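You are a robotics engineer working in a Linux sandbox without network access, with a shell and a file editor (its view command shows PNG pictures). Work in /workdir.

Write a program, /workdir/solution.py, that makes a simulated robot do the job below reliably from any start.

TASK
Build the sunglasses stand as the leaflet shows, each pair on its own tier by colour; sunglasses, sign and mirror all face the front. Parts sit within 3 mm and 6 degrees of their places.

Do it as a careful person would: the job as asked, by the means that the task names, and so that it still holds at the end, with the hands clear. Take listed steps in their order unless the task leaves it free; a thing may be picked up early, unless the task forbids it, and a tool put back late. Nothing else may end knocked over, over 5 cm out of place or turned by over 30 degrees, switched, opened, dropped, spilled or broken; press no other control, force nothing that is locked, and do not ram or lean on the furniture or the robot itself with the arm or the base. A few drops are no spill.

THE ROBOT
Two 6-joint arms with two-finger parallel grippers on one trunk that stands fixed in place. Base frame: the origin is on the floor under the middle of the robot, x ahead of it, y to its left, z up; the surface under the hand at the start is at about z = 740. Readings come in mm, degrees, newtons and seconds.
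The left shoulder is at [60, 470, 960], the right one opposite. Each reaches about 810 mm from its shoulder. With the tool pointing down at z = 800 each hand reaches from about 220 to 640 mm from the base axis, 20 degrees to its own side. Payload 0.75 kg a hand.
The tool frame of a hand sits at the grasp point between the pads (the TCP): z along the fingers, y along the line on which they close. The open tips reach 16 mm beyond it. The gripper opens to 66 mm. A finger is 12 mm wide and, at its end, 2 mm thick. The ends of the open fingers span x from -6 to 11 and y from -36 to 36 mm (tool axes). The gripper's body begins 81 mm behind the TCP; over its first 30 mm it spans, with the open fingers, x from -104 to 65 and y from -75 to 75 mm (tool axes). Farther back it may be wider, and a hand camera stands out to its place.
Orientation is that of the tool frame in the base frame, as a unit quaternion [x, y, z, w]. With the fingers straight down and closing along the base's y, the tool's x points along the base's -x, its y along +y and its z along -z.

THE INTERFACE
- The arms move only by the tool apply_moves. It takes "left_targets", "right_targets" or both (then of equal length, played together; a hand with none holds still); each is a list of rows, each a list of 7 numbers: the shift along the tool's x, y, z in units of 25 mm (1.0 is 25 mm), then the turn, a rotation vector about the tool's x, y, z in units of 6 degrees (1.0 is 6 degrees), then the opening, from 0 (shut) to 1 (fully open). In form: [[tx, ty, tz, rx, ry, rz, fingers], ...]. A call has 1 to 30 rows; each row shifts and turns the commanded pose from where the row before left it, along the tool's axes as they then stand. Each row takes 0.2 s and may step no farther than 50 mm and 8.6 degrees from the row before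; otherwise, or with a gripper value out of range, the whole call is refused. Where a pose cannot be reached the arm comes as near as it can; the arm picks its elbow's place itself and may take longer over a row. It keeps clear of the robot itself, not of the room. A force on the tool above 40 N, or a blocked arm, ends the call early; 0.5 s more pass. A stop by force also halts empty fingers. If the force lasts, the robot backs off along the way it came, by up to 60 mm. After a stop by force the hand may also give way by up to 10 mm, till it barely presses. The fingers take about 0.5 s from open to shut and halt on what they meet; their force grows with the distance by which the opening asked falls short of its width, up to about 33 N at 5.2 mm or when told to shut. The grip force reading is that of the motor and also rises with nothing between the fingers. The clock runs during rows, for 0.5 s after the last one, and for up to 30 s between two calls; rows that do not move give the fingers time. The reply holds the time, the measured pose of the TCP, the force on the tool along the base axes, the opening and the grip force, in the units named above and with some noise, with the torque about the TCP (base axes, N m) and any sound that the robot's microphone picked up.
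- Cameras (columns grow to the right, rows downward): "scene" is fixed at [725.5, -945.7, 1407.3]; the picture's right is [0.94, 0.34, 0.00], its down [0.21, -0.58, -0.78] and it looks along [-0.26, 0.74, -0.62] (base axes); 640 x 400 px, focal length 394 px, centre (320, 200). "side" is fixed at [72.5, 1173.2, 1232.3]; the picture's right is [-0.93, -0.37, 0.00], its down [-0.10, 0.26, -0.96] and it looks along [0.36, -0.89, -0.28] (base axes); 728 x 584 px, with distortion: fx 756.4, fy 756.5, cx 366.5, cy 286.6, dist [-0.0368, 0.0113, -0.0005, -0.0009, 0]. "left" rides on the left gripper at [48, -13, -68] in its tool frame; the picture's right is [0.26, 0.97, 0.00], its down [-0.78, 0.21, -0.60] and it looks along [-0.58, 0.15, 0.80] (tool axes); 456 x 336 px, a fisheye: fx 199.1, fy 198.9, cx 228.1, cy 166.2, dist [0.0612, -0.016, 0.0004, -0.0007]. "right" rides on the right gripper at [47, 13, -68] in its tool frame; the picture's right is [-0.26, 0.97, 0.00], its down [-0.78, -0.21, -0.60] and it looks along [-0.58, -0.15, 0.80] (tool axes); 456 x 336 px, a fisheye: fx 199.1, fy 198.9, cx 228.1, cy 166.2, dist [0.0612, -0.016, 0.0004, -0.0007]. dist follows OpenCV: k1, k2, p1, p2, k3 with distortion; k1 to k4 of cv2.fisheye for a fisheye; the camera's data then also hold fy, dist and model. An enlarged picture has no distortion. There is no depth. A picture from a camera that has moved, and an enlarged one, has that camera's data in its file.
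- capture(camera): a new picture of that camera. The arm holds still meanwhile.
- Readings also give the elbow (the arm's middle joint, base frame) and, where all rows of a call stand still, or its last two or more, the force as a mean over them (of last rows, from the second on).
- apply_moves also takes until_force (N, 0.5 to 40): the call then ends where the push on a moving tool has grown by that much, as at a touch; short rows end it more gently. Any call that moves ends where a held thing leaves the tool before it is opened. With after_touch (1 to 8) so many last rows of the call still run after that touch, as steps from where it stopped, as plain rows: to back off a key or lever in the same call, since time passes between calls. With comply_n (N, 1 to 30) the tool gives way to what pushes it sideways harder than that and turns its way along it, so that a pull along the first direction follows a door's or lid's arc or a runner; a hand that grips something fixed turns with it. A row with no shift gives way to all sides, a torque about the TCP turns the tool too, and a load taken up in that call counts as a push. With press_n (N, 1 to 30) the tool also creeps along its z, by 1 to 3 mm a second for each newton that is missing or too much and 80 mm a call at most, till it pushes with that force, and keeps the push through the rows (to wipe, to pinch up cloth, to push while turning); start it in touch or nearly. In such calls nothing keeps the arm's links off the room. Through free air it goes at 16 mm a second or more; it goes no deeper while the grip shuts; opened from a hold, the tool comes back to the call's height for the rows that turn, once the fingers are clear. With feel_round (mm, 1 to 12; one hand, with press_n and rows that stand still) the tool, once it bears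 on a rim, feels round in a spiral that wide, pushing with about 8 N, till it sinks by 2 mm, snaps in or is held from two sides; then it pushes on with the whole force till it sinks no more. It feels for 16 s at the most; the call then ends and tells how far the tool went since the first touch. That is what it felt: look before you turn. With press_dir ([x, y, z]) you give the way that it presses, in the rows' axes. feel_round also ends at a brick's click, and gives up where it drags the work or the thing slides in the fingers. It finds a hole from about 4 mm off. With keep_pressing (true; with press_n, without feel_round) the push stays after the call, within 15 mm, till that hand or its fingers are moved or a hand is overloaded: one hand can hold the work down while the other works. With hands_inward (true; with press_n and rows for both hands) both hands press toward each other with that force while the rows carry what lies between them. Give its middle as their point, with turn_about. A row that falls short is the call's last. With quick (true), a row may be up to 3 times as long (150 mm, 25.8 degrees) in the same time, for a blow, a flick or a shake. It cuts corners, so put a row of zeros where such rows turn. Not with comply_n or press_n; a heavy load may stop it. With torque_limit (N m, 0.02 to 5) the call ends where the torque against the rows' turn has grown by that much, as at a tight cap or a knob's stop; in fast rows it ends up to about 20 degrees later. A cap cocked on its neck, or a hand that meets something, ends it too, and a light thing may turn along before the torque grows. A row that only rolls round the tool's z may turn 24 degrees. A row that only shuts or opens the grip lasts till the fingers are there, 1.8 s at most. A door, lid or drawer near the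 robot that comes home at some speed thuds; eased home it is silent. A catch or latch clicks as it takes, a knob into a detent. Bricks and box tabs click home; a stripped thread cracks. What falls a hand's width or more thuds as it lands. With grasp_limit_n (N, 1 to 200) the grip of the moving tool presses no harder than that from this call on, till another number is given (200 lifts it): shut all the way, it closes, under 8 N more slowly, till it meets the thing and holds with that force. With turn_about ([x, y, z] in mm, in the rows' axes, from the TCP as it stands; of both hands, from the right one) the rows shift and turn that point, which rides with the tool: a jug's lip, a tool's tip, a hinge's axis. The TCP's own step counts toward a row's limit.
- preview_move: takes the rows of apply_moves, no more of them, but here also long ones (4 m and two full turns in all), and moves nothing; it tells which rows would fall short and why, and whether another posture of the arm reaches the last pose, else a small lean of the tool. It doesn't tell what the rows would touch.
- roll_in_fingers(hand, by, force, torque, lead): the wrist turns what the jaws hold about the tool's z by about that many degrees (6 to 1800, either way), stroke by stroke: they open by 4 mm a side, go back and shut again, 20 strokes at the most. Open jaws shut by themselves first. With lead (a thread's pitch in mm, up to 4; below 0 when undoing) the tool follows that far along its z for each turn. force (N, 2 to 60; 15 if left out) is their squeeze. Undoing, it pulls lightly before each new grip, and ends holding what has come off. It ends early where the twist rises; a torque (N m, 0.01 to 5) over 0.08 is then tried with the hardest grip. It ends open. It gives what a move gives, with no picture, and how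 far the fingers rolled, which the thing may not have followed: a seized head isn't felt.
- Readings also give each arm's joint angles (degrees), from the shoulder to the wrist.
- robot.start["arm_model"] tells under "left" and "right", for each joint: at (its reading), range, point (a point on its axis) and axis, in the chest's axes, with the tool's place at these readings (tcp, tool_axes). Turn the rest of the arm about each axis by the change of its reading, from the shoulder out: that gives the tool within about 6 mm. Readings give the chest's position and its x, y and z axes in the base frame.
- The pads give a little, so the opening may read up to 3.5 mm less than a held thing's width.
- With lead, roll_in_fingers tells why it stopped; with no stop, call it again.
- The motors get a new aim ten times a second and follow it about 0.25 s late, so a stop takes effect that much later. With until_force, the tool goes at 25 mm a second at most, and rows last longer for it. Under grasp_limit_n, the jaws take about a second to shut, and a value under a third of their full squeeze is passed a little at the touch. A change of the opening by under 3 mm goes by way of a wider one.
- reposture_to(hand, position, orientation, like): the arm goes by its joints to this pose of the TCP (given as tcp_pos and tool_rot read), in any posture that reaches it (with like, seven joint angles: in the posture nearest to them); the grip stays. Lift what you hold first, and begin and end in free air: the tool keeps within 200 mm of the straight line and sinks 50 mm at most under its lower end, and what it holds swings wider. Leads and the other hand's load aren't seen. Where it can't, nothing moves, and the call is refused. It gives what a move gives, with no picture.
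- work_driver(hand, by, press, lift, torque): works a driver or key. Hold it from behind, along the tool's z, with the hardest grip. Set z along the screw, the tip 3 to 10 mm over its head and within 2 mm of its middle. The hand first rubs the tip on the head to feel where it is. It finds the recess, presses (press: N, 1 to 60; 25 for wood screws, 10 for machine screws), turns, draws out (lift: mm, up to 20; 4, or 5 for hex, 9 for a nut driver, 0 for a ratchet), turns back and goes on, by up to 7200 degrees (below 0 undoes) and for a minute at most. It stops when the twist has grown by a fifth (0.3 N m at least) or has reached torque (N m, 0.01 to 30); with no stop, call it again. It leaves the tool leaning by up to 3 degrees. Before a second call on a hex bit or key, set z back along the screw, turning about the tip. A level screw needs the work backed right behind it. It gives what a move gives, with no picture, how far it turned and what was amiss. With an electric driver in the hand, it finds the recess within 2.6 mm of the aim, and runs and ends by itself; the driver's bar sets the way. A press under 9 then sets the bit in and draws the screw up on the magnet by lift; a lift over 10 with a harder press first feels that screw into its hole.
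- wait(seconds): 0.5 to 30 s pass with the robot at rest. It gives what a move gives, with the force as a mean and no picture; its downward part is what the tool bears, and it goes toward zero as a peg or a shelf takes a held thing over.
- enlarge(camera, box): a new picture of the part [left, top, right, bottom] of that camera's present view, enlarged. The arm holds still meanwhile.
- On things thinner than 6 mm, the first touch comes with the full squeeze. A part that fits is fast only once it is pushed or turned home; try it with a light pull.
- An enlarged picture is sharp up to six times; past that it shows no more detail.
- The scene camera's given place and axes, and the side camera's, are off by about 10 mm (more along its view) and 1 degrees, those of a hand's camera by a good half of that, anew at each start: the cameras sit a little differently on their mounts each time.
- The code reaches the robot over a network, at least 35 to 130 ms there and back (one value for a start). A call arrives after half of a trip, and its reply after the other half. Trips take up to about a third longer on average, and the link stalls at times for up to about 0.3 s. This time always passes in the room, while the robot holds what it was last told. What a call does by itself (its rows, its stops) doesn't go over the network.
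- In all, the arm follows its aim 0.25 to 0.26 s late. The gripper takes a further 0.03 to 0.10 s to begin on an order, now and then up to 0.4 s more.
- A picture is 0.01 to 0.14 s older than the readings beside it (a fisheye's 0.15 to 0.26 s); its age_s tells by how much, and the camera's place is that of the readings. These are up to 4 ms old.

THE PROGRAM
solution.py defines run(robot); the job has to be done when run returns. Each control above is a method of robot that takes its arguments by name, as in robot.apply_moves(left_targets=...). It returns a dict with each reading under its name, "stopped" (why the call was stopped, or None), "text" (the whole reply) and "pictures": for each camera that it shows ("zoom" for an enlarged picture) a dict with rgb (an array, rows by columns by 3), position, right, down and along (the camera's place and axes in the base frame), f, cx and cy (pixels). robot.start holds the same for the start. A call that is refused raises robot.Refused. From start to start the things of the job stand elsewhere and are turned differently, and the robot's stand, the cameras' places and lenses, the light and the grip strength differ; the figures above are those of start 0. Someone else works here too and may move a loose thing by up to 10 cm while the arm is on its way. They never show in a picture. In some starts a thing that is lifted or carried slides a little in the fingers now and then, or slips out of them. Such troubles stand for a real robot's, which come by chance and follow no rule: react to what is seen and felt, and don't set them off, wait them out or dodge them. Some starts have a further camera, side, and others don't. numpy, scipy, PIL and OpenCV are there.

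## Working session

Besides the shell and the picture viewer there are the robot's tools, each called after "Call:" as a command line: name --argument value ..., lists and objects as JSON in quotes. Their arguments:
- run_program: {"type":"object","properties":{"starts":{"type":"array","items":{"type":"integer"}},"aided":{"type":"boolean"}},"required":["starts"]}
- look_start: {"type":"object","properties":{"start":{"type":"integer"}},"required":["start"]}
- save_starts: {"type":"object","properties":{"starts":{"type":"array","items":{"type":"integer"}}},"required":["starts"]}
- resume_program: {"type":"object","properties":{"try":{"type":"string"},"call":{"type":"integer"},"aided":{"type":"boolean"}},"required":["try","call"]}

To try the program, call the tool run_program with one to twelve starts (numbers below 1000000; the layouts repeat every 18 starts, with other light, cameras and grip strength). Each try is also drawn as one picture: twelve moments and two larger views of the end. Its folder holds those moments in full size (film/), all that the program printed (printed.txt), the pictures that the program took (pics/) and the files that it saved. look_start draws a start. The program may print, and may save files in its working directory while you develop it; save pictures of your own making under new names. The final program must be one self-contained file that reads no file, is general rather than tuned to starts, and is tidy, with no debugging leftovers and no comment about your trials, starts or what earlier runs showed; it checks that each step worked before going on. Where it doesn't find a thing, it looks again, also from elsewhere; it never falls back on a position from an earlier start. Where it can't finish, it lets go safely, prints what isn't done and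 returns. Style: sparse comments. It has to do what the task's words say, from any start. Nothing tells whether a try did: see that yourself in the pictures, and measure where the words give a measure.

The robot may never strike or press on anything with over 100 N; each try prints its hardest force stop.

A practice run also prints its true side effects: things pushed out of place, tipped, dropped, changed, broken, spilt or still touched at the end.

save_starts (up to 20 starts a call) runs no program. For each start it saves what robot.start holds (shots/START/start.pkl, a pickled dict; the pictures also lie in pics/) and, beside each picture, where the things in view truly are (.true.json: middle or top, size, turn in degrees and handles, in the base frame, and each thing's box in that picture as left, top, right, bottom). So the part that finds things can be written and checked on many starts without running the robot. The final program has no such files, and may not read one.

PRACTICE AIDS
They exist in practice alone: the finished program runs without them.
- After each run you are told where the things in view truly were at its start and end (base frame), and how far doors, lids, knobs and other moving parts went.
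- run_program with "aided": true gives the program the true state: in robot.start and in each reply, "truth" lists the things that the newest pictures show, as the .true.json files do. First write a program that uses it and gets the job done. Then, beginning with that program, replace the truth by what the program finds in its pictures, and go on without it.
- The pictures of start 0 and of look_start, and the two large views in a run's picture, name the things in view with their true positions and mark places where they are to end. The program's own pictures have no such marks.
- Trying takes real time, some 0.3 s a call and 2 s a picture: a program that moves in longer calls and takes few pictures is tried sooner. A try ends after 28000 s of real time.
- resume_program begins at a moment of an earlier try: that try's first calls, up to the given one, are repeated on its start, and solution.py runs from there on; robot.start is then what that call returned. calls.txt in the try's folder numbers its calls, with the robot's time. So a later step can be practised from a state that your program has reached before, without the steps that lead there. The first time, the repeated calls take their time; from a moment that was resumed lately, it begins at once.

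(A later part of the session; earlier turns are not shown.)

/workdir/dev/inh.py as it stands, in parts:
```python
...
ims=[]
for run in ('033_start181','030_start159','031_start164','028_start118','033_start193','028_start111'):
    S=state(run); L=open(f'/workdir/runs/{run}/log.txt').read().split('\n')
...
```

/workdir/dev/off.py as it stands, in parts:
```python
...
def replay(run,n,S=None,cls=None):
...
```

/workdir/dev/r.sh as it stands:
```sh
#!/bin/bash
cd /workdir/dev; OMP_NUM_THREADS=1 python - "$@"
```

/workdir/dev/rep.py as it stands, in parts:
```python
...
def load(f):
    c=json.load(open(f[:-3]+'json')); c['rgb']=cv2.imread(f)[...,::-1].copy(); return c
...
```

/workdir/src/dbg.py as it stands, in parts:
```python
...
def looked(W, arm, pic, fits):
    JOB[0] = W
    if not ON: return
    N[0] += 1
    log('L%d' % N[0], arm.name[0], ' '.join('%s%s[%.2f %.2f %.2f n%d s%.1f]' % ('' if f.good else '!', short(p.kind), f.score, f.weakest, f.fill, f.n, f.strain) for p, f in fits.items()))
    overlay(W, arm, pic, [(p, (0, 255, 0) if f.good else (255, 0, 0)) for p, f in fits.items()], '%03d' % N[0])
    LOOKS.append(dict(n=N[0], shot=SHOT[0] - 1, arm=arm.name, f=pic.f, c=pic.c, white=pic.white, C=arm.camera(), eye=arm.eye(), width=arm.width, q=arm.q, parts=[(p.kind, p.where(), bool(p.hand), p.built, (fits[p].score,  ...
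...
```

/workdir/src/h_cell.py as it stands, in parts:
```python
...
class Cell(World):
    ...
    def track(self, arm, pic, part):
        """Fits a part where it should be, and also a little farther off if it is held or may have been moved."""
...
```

View /workdir/v/m.jpg

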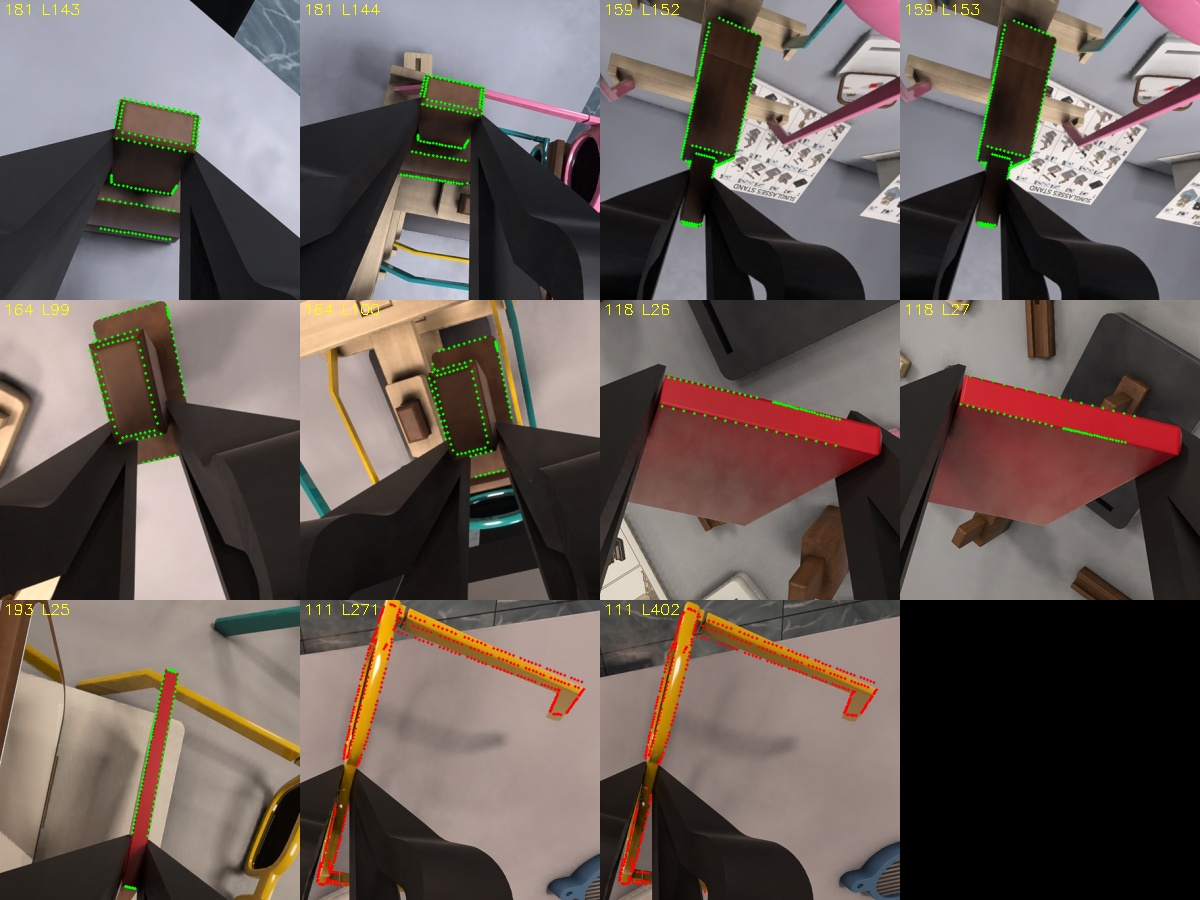

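```bash
cd /workdir; dev/r.sh <<'EOF'
from fake import *
for run,n in (('028_start111',271),('028_start111',402),('028_start118',26),('033_start192',27)):
    W,arm,pic=replay(run,n,None,J.Job); f=W.track(arm,pic,arm.held); print(run,n,f.good,'%.2f %.2f %.2f n%d s%.1f'%(f.score,f.weakest,f.fill,f.n,f.strain),np.round(pic.white,2))
    if '111' in run:
        im=pic.rgb.astype(float); m=(im[...,0]>im[...,2]*2.2)&(im[...,0]>90); l=np.log(im[m]+12); a=l[:,0]-l[:,1]-pic.white[1]; b=l[:,1]-l[:,2]-pic.white[2]; print('  a',np.percentile(a,[10,50,90]).round(2).tolist(),'b',np.percentile(b,[10,50,90]).round(2).tolist(),'tint',pic.tints[YELLOW][m].mean())
EOF
cat dev/gl.py; cd dev; for r in 031_start174 031_start179 033_start192 033_start191 033_start187 033_start193; do echo $r; python gl.py $r | cut -c1-330; done
```

```text
028_start111 271 True 0.42 0.22 0.68 n467 s0.5 [4.99 0.11 0.04]
  a [0.14, 0.19, 0.22] b [0.59, 1.31, 2.21] tint 0.85170746
028_start111 402 True 0.42 0.22 0.69 n475 s0.5 [4.99 0.11 0.04]
  a [0.14, 0.19, 0.21] b [0.55, 1.28, 2.15] tint 0.84106314
028_start118 26 True 0.44 0.43 0.06 n95 s0.5 [5.06 0.03 0.03]
033_start192 27 True 0.66 0.40 0.30 n165 s0.5 [ 4.98  0.01 -0.02]
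from off import *
for d in sorted(glob.glob('/workdir/runs/%s*'%sys.argv[1])):
    run=os.path.basename(d); S=state(run); print(run)
    for c in('yellow','teal','pink'):
        out=[];last=None
        for l in S['looks']:
            g=[p for p in l['parts'] if p[0].startswith(c) and p[3] and p[4][0]>.42 and p[4][1]>150]
            if not g: continue
            b=min([p for p in l['parts'] if p[0]=='grooved bar' and p[3]],key=lambda p:norm((p[1]-g[0][1])[:3,3]))
            m=g[0][1][:3,:3].T@(g[0][1]-b[1])[:3,3]; n=sum(p[3] for p in l['parts']); out.append((n,m[:2]))
        print('  %-6s'%c,' '.join('%s%d:%.1f,%.1f'%(dbg.short(STEPS[n-1][0])[:2],n,*np.median([m for k,m in out if k==n][-3:],0)) for n in sorted({k for k,_ in out})))
031_start174
031_start174
  yellow ye6:-0.9,0.6 po7:-1.0,1.2 be8:-1.0,0.8 tb9:-1.2,1.0 gb10:-0.8,1.1 te11:-0.7,0.4 po12:-0.7,0.6 mi19:-0.1,0.8
  teal   te11:-1.2,-0.0 po12:-1.4,0.4 be13:-1.4,-0.6 tb14:-2.2,0.4 gb15:-3.7,0.4 pi16:-2.8,0.6 po17:-2.7,1.9 mi19:-3.3,2.2
  pink   pi16:1.0,-0.7 po17:0.2,-0.8 ca18:0.4,-0.8 mi19:0.3,-0.5
031_start179
031_start179
  yellow ye6:-0.7,-0.3 po7:-0.2,-0.2 be8:-0.9,-0.7 tb9:-0.1,0.2 gb10:-1.2,-0.1 te11:-1.3,0.5 po12:-1.3,1.0 mi19:-1.6,1.5
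  teal   te11:0.9,-0.2 po12:1.2,0.0 be13:0.6,-1.0 tb14:0.4,-0.8 gb15:2.2,-1.5 pi16:2.1,-1.0 po17:1.9,-1.4 mi19:1.0,-0.1
  pink   pi16:0.5,-0.2 po17:0.8,-0.0 ca18:0.9,-0.6 mi19:0.7,0.2
033_start192
033_start192
  yellow ye6:1.0,-0.4 po7:1.5,-0.2 be8:1.2,-0.6 tb9:1.4,-0.5 gb10:1.8,-0.0 te11:1.6,-1.0 po12:1.5,-1.1 mi19:4.1,-0.6
  teal   te11:1.8,-0.2 po12:0.5,-1.4 be13:0.4,-1.4 tb14:0.9,-1.5 gb15:0.3,-0.7 pi16:-0.1,-0.3 mi19:-1.0,0.5
  pink   pi16:-1.0,-0.2 po17:-1.5,-0.5 ca18:-1.2,-0.3 mi19:-1.2,-0.3
033_start191
033_start191
  yellow ye6:0.8,-0.9 po7:1.2,-1.4 be8:1.4,-1.6 tb9:1.4,-0.7 gb10:0.9,-1.9 te11:1.0,-1.4 po12:1.0,-1.2
  teal   te11:1.8,-0.3 po12:1.7,-0.8 be13:2.0,-0.5 tb14:1.8,-0.5 pi16:2.0,-0.6 po17:2.0,-0.9 mi19:2.2,-0.0
  pink   pi16:0.8,0.1 po17:0.4,-0.3 ca18:-0.0,-0.7 mi19:0.4,-0.4
033_start187
033_start187
  yellow ye6:-0.9,-0.9 po7:-0.9,-0.9 be8:-0.6,-1.5 tb9:-0.4,-1.2 gb10:-0.1,-0.5 te11:-0.5,-1.6 po12:-0.7,-2.0
  teal   te11:0.8,-1.2 po12:1.2,-1.8 be13:1.7,-1.5 tb14:1.0,-1.5 gb15:0.3,-1.1 pi16:0.4,-1.3 po17:0.6,-1.5 mi19:1.0,-1.0
  pink   pi16:-1.3,-0.2 po17:-1.6,-0.0 ca18:-1.0,-0.2 mi19:-1.0,0.1
033_start193
033_start193
  yellow ye6:0.1,0.4 po7:0.5,-0.0 be8:0.5,-0.1 tb9:0.7,0.0 gb10:0.5,-0.6 te11:0.6,-0.8 po12:0.6,-0.9
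  teal   te11:0.6,-1.5 po12:0.2,-0.4 be13:0.3,0.1 tb14:-0.0,-0.3 gb15:0.1,-0.2 pi16:0.0,-0.4 po17:0.0,-0.8 mi19:0.8,0.0
  pink   pi16:1.3,0.8 ca18:0.3,0.6 mi19:0.5,0.8
```

```bash
cd /workdir; python -c "
import json,glob
f=glob.glob('shots/3/pics/*.true.json')[0]; d=json.load(open(f)); print(str(d)[:700])"; for r in runs/031_* runs/033_*; do echo -n "${r#runs/}: "; awk '/CHECKPOINT.*sunglasses/{c=$4} /  lay /{sub(/.*lay /,""); l=$0; n++} /RESULT.*sungl/{s=$0; sub(/.*\[/,"[",s); printf "\n   %-6s lays %d %s -> %s",c,n,l,s; n=0} /RESEAT/{printf "\n  %s",$0} /INSPECT/{sub(/.*INSPECT/,"");sub(/sunglasses/,""); printf "\n      end%s",$0}' $r/log.txt; echo; done | cut -c1-130 | head -150
```

```text
{'time_s': 0.0, 'things': [{'name': 'stand plinth', 'centre': [459.0, -16.0, 777.0], 'size': [120.0, 172.0, 74.0], 'yaw': 180.0, 'tilt': 0, 'foot_top_z': [740.0, 814.0], 'box': [290, 261, 365, 333]}, {'name': 'tier beam', 'centre': [396.0, -148.0, 752.0], 'size': [28.0, 158.0, 24.0], 'yaw': -82.0, 'tilt': 0, 'foot_top_z': [740.0, 764.0], 'box': [324, 263, 404, 281]}, {'name': 'grooved bar', 'centre': [627.0, -50.0, 747.0], 'size': [120.0, 24.0, 15.0], 'yaw': 169.0, 'tilt': 0, 'foot_top_z': [740.0, 755.0], 'box': [205, 287, 270, 305]}, {'name': 'temple bar', 'centre': [500.0, -380.0, 748.0], 'size': [166.0, 24.0, 17.0], 'yaw': -90.0, 'tilt': 0, 'foot_top_z': [740.0, 757.0], 'box': [309, 217, 
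031_start162: 
   yellow lays 1 [-0.3 -0.6  2.5  0.1 -0.1  0.1] -> [-0.1  0.5  0.1  0.1 -0.5  0.3]
   teal   lays 1 [ 0.4 -0.4  1.7 -0.3 -0.4  0.1] -> [ 0.8  0.1  0.4 -0.5 -0.3  0.6]
   pink   lays 1 [-0.1  0.1  1.  -0.2 -0.3 -0.1] -> [ 0.3  0.6 -0.2 -0.1 -0.5  0.2]
      end pink  2 [ 0.3  0.2  0.3 -0.2 -0.   0.2]
      end teal  2 [ 1.1 -0.2  0.7 -0.5 -0.1  0.7]
      end yellow  2 [-0.   0.4  0.6 -0.2 -0.2  0.3]
031_start164: 
   yellow lays 2 [-0.2  0.   1.1 -0.2 -0.1 -0.2] -> [-0.3  0.6 -0.3 -0.6 -0.5  0. ]
   teal   lays 2 [-0.3 -0.1  0.8 -0.   0.1 -0.1] -> [-0.5  0.9  0.5 -0.3  0.   0. ]
   pink   lays 1 [0.2 0.4 0.6 0.1 0.1 0.1] -> [ 0.5  0.4 -0.1 -0.   0.2 -0. ]
      end pink  2 [ 0.9  0.5  0.3 -0.3  0.2  0.1]
      end teal  2 [-0.8  0.5  0.9 -0.9  0.2  0.4]
      end yellow  2 [-1.3  0.4  0.4 -0.4  0.1  0.4]
031_start166: 
   yellow lays 2 [-0.5 -0.4  1.2 -0.1  0.2 -0.2] -> [-0.5  0.   0.2 -0.1 -0.   0. ]
   teal   lays 2 [ 0.1 -0.2  1.7  0.2 -0.1 -0.1] -> [-1.3 -0.7  0.6  0.1  0.1 -0.4]
   pink   lays 1 [ 0.   0.5  2.3  0.2  0.  -0.1] -> [ 0.1  0.3  0.2 -0.6  0.1  0.4]
      end pink  2 [ 0.2  0.4  0.3 -0.4  0.1  0.4]
      end teal  2 [-1.  -0.3  0.5 -0.7  0.2 -0.6]
      end yellow  2 [-0.3  0.5  0.5 -0.6  0.2 -0.1]
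031_start167: 
   yellow lays 2 [-0.4 -0.4  2.  -0.2  0.1  0.1] -> [-1.5 -0.3  0.5 -2.2 -0.8 -0.1]
   teal   lays 1 [-0.1  0.3  0.7 -0.1  0.1  0. ] -> [-3.3 -0.6  0.2 -0.1  0.6 -0.6]
   teal   lays 0 [-0.1  0.3  0.7 -0.1  0.1  0. ] -> [-3.1 -0.6  0.2 -0.5  0.1 -0.5]
   teal   lays 2 [-0.2 -0.4  1.7 -0.2  0.  -0.1] -> [-0.1 -0.4  0.1 -0.2  0.7  0.2]
   pink   lays 1 [-0.4  0.3  2.2 -0.   0.2 -0.1] -> [ 1.   0.4  0.2 -0.6 -0.3  0.1]
      end pink  2 [ 1.   0.6  0.6 -0.5 -0.1  0.1]
      end teal  2 [ 0.2 -0.3  0.7 -0.9 -0.1  0.2]
      end yellow  2 [-1.6  0.1  0.7 -0.7  0.1 -0. ]
031_start168: 
   yellow lays 1 [-0.4 -0.2  1.1 -0.   0.7  0. ] -> [-0.3 -0.3  0.7 -0.3  0.   0.4]
   teal   lays 1 [ 0.5 -0.5  1.8 -0.  -0.2  0.3] -> [ 0.7 -0.6  0.8 -0.3  0.2  0. ]
   pink   lays 1 [-0.   0.1  0.9  0.3  0.2 -0. ] -> [ 1.1  0.3  0.1 -0.2  0.1 -0.4]
      end pink  2 [-0.1 -0.3  0.5 -0.7 -0.  -0.2]
      end teal  2 [ 1.5 -0.1  0.6 -0.9  0.2  0.1]
      end yellow  2 [-0.2 -0.   0.7 -0.8  0.1  0.3]
031_start170: 
   yellow lays 1 [ 0.3  0.2  2.4  0.2 -0.4  0.1] -> [ 0.3  0.2 -0.1  0.1 -1.5  0.1]
   teal   lays 1 [-0.4 -0.3  1.4 -0.   0.3 -0.3] -> [-0.6 -0.1  0.9 -0.2  0.2 -0.7]
   pink   lays 1 [ 0.1  0.5  1.1  0.1 -0.2 -0.1] -> [ 0.5  0.6  0.3 -0.5 -0.2 -0.2]
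      end pink  2 [ 0.2  0.9  0.5 -0.5 -0.1 -0.1]
      end teal  2 [-1.1  0.1  0.8 -0.7  0.  -0.5]
      end yellow  2 [ 0.  -0.2  0.7 -0.7 -0.1  0.2]
031_start172: 
   yellow lays 1 [ 0.4 -0.6  0.7  0.   0.  -0.1] -> [-0.1 -0.2  0.4  0.2 -0.3 -0.1]
   teal   lays 1 [-0.3  0.2  1.9 -0.2 -0.3  0. ] -> [ 1.2  0.7  0.4 -0.3 -0.4  0.8]
   pink   lays 1 [-0.4  0.3  2.   0.  -0.   0. ] -> [-0.2  0.5  0.4  0.1 -0.6  0. ]
      end pink  2 [ 0.5  0.4  0.5 -0.1  0.  -0.1]
      end teal  2 [ 1.3  0.3  0.9 -0.4 -0.1  1. ]
      end yellow  2 [ 0.9  0.   1.  -0.3 -0.3 -0. ]
031_start174: 
   yellow lays 1 [-0.3  0.6  2.4  0.3 -0.3  0. ] -> [-1.2  0.9  1.1 -1.4 -1.4 -0.1]
   teal   lays 1 [ 0.4 -0.   0.9  0.3 -0.5  0.3] -> [-1.1  0.5  0.5 -0.5 -0.2 -0. ]
   pink   lays 1 [ 0.5  0.4  0.6  0.1 -0.2 -0.3] -> [ 0.6  0.2 -0.1 -0.3 -0.8 -0.6]
      end pink  2 [ 0.2 -0.4  0.3 -0.2 -0.  -0.5]
      end teal  2 [-4.2  2.1  0.7 -0.3 -0.1 -0.1]
      end yellow  2 [-1.   1.   0.7 -0.4 -0.  -0. ]
031_start176: 
   yellow lays 1 [-0.   0.6  1.3  0.2 -0.2  0. ] -> [-0.   1.1  0.5 -0.7 -0.4 -0.2]
   teal   lays 1 [-0.4 -0.6  1.3  0.1 -0.6  0.1] -> [-0.7 -0.8  0.9 -1.2 -1.1 -0.3]
   pink   lays 2 [-0.3  0.5  1.4  0.2  0.   0.2] -> [ 1.1  0.1  0.6 -0.3  0.  -0.1]
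      end pink  2 [ 0.9 -0.3  0.6 -0.6 -0.  -0. ]
      end teal  2 [-0.6 -0.3  1.  -0.9 -0.1 -0.4]
      end yellow  2 [ 0.1  1.3  0.8 -0.6  0.1 -0.2]
031_start179: 
   yellow lays 1 [-0.5  0.   1.4 -0.2  0.3 -0.3] -> [-0.6  0.1  0.5 -1.   0.2 -0.2]
   teal   lays 1 [ 0.4 -0.2  2.2  0.3  0.  -0.2] -> [ 1.3 -1.4  0.4 -2.2 -1.   0. ]
   teal   lays 0 [ 0.4 -0.2  2.2  0.3  0.  -0.2] -> [ 1.8 -2.9  0.8 -4.2 -3.7 -0.2]
   teal   lays 3 [ 0.5  0.2  1.8 -0.1 -0.   0.1] -> [ 0.9  0.1  0.4 -1.7 -0.3  0.5]
   pink   lays 1 [0.1 0.2 1.6 0.1 0.  0. ] -> [ 0.4  0.2  0.4 -0.5 -0.1  0.1]
      end pink  2 [ 0.8  0.3  0.6 -0.5  0.   0.3]
      end teal  2 [ 1.   0.1  0.6 -0.8  0.3  0.7]
      end yellow  2 [-0.9  1.4  0.9 -0.8  0.  -0.5]
033_start181: 
   yellow lays 1 [ 0.5  0.   2.2  0.1 -0.3 -0. ] -> [ 0.7 -0.1  0.1 -0.1  0.4 -0.2]
   teal   lays 1 [-0.  -0.4  1.1 -0.4  0.6  0.2] -> [-0.  -0.3  0.6 -0.4  0.3  0. ]
   pink   lays 2 [-0.   0.2  2.4 -0.1  0.1  0.2] -> [-2.4  0.3  0.1 -0.3  0.3  0.1]
   pink   lays 0 [-0.   0.2  2.4 -0.1  0.1  0.2] -> [-2.2  0.2 -0.1 -0.2  0.4 -0. ]
   pink   lays 1 [ 0.5  0.4  2.5  0.2 -0.1 -0.1] -> [ 3.2  1.   0.1 -0.8 -0.8  1. ]
   pink   lays 0 [ 0.5  0.4  2.5  0.2 -0.1 -0.1] -> [ 3.2  1.2 -0.9 -0.7 -1.   1. ]
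   pink   lays 1 [-0.8  0.1  0.9 -0.1  0.4  0. ] -> [ 0.7 -0.1 -0.4 -0.4 -0.7 -0.2]
      end pink  2 [-1.   0.1  0.4 -0.5 -0.1 -0.2]
      end teal  2 [ 0.4 -0.7  0.8 -0.9 -0.  -0. ]
      end yellow  2 [ 0.4 -0.4  0.8 -0.5  0.3 -0. ]
033_start185: 
   yellow lays 1 [-0.4 -0.3  0.9 -0.3  0.3 -0.1] -> [-0.7 -0.2 -0.1  0.1  0.2  0.2]
   teal   lays 1 [-0.1  0.2  0.7 -0.1 -0.1  0.1] -> [-1.2 -0.3  1.1 -0.2 -0.5  0.5]
033_start187: 
   yellow lays 2 [-0.1 -0.5  2.6  0.1 -0.5  0.3] -> [-1.1 -0.7  0.5 -0.4 -0.6  0.9]
   teal   lays 2 [-0.1 -0.4  1.1 -0.2 -0.2 -0.1] -> [ 0.4 -1.   0.6 -0.5  0.4 -0.2]
   pink   lays 1 [ 0.2  0.7  2.1 -0.1  0.3  0.2] -> [-1.1 -0.1 -0.3 -0.1  0.   0.1]
      end pink  2 [-1.2 -0.   0.1 -0.3  0.   0.3]
      end teal  2 [ 1.1 -1.   0.5 -0.5 -0.  -0.5]
      end yellow  2 [-1.2 -0.5  0.6 -0.7 -0.2  0.5]
033_start189: 
   yellow lays 1 [-0.1 -0.7  1.4 -0.2  0.1 -0.1] -> [ 0.4 -0.7  0.3 -0.3  0.5 -0.2]
   teal   lays 1 [-0.1  0.3  1.7 -0.1  0.   0.2] -> [ 0.1 -0.3  0.5 -0.3  0.6 -0. ]
   pink   lays 1 [ 0.1 -0.   1.4 -0.1  0.2 -0.1] -> [ 0.5  0.1  0.5 -0.4  0.   0. ]
      end pink  2 [ 0.9 -0.   0.5 -0.6 -0.  -0. ]
      end teal  2 [ 0.4  0.2  0.5 -0.6 -0.  -0.2]
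      end yellow  2 [ 0.7  0.1  0.3 -0.7  0.3 -0.3]
033_start190: 
   yellow lays 1 [-0.   0.6  1.3 -0.  -0.2  0. ] -> [-1.   0.7  0.8 -0.  -0.2 -1.1]
   teal   lays 1 [ 0.2 -0.4  1.7 -0.1 -0.2  0. ] -> [-0.8 -0.7  1.1  0.1 -0.3 -0.5]
   pink   lays 1 [-0.5 -0.4  1.9 -0.   0.3 -0.1] -> [-0.5  0.1 -0.4  0.1  0.5 -0.3]
      end pink  2 [-0.6 -0.4  0.2 -0.1 -0.  -0.5]
      end teal  2 [-0.4 -0.9  0.7 -0.4 -0.  -0.4]
      end yellow  2 [-0.4  0.6  0.9 -0.5  0.1 -0.8]
033_start191: 
   yellow lays 1 [-0.1 -0.6  2.9 -0.3  0.2 -0.1] -> [ 0.7 -0.6  0.3 -0.3  0.3  0.5]
   teal   lays 1 [ 0.5  0.1  2.2 -0.1  0.2 -0. ] -> [ 2.3  0.1  0.9 -0.5  0.6  0.3]
   teal   lays 0 [ 0.5  0.1  2.2 -0.1  0.2 -0. ] -> [ 2.2  0.1  0.8 -0.4  0.7  0.3]
   teal   lays 2 [ 0.7  0.5  2.8 -0.1 -0.2  0.1] -> [ 2.2  0.3  0.7 -0.3  0.4 -0.1]
   teal   lays 0 [ 0.7  0.5  2.8 -0.1 -0.2  0.1] -> [ 2.1  0.3  0.8 -0.4  0.5  0. ]
   teal   lays 2 [ 0.2 -0.4  2.1 -0.   0.1 -0.2] -> [ 1.7 -0.2  1.1 -0.6  0.3 -0.5]
   teal   lays 0 [ 0.2 -0.4  2.1 -0.   0.1 -0.2] -> [ 1.7 -0.1  0.7 -0.4  0.5 -0.5]
   teal   lays 1 [ 0.2 -0.2  2.2 -0.4  0.1  0.4] -> [ 1.9 -0.5  0.6 -0.5  0.3  0.6]
   teal   lays 0 [ 0.2 -0.2  2.2 -0.4  0.1  0.4] -> [ 1.9 -0.6  0.6 -0.4  0.5  0.8]
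   teal   lays 2 [ 0.3  0.6  2.3 -0.1 -0.2 -0.1] -> [ 3.   1.7  1.  -0.6  0.5  0. ]
   teal   lays 0 [ 0.3  0.6  2.3 -0.1 -0.2 -0.1] -> [ 2.9  1.8  0.8 -0.5  0.8  0.1]
   teal   lays 1 [ 0.2 -0.3  2.3 -0.3  0.   0.4] -> [ 1.7 -0.9  0.7 -0.7  0.1  0.7]
   teal   lays 0 [ 0.2 -0.3  2.3 -0.3  0.   0.4] -> [ 1.7 -1.   0.6 -0.8  0.1  0.7]
   teal   lays 1 [-0.1 -0.7  1.7  0.1 -0.1 -0.1] -> [ 1.6  0.   0.8 -0.8 -0.1  0.2]
   teal   lays 0 [-0.1 -0.7  1.7  0.1 -0.1 -0.1] -> [ 1.6 -0.1  0.6 -0.9  0.   0.3]
   pink   lays 1 [ 0.1  0.3  0.6  0.4  0.7 -0. ] -> [ 1.4  0.3 -0.  -0.3 -0.1 -0.3]
      end pink  2 [ 0.4 -0.3  0.3 -0.6  0.1 -0.2]
      end teal  2 [ 2.1  0.2  0.5 -1.  -0.1 -0.1]
      end yellow  2 [ 0.7 -0.   0.7 -0.5 -0.1  0.1]
033_start192: 
   yellow lays 1 [-0.2  0.2  1.6  0.1 -0.6  0.1] -> [ 0.7  0.4 -0.3  0.7 -0.4  0.8]
   teal   lays 3 [-0.4  0.9  1.8  0.4 -0.2 -0.1] -> [ 0.4  1.7  0.3  0.6  0.1 -0.2]
   teal   lays 0 [-0.4  0.9  1.8  0.4 -0.2 -0.1] -> [ 0.8  1.4  0.2 -0.3 -0.2  0. ]
   teal   lays 2 [ 0.2 -0.2  0.4  0.2  0.1 -0.1] -> [ 1.8  0.2  0.   0.4  0.3 -0. ]
   teal   lays 0 [ 0.2 -0.2  0.4  0.2  0.1 -0.1] -> [ 2.4 -0.2 -0.2 -0.3  0.4 -0. ]
   teal   lays 1 [-0.3 -0.6  1.4 -0.1 -0.4  0.2] -> [-0.  -0.6  0.3  0.3 -0.2 -0.2]
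   pink   lays 1 [-0.6  0.1  0.8 -0.1 -0.2 -0.1] -> [-1.1  0.4  0.1 -0.3 -0.4 -0.2]
      end pink  2 [-1.5 -0.2  0.5 -0.2  0.1 -0.3]
      end teal  2 [-1.5  0.5  0.8 -0.3  0.   1.5]
      end yellow  2 [ 2.  -0.1  0.5 -0.1 -0.2  0.6]
033_start193: 
   yellow lays 1 [-0.2  0.3  1.1 -0.2 -0.2 -0.4] -> [ 0.2  0.3  0.5 -0.9 -0.5 -0.6]
   teal   lays 3 [-0.1 -0.8  1.5 -0.4  0.5  0.4] -> [ 0.5 -1.   0.8 -0.4  0.5  0.3]
   pink   lays 1 [ 0.1  0.3  2.8 -0.1  0.1  0.2] -> [ 1.3  0.9  0.3 -0.5 -0.2  0.3]
      end pink  2 [ 0.4  0.7  0.4 -0.5 -0.   0.4]
      end teal  2 [ 0.8  0.2  0.5 -0.8  0.1  0.1]
      end yellow  2 [ 0.2  0.9  0.7 -0.7  0.1 -0.7]
```

```bash
cd /workdir; ls; ls src dev; wc -l src/*; cat solution.py | head -30
```

```text
bak_ctx10a
bak_ctx5
bak_ctx6
bak_ctx7a
bak_ctx7b
bak_ctx8a
bak_ctx9a
bak_ctx9b
dev
pics
runs
shots
solution.py
src
start0
v
dev:
P.pkl
__pycache__
ba.py
bb.py
build.py
cap.py
chk.py
dv.py
ed.py
extra.pkl
extra.py
fake.py
fk.sh
geo.py
gl.py
ident.py
inh.py
lg.sh
mo.py
mont.py
off.py
ov.py
ov2.py
ov3.py
ov4.py
p1.py
p2.py
p3.py
p4.py
par.py
pm.py
r.sh
rep.py
res.py
res.txt
smoke.py
solution_032.py
stub.py
sum.sh
t1.pkl
t1.py
t2.py
t20.py
t21.py
t22.py
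t3.pkl
t3.py
t4.py
t5.py
t6.py
top.py
tt.py
u1.py
u10.py
u2.py
u3.py
u4.py
u5.py
u6.py
u6b.py
u7.py
u8.py
u9.py
use.sh
vis.py
w1.py
w10.py
w11.py
w12.py
w13.py
w2.py
w3.py
w4.py
w5.py
w6.py
w7.py
w8.py
w9.py
why.py
x1.py
x2.py
x3.py
x4.py
x5.py
x6.py
x7.py

src:
__pycache__
a_geo.py
b_shape.py
c_parts.py
d_vision.py
dbg.py
e_arm.py
f_world.py
g_plan.py
h_cell.py
i_hands.py
i_join.py
j_job.py
      0 src/__pycache__
    105 src/a_geo.py
    163 src/b_shape.py
    114 src/c_parts.py
    243 src/d_vision.py
     65 src/dbg.py
    224 src/e_arm.py
    238 src/f_world.py
    202 src/g_plan.py
    239 src/h_cell.py
    236 src/i_hands.py
    258 src/i_join.py
    402 src/j_job.py
   2489 total
import os, sys
os.environ['OMP_NUM_THREADS']=os.environ['OPENBLAS_NUM_THREADS']='1'
sys.path[:0]=['/workdir/src','/workdir/dev']
from j_job import runwc: src/__pycache__: Is a directory
```

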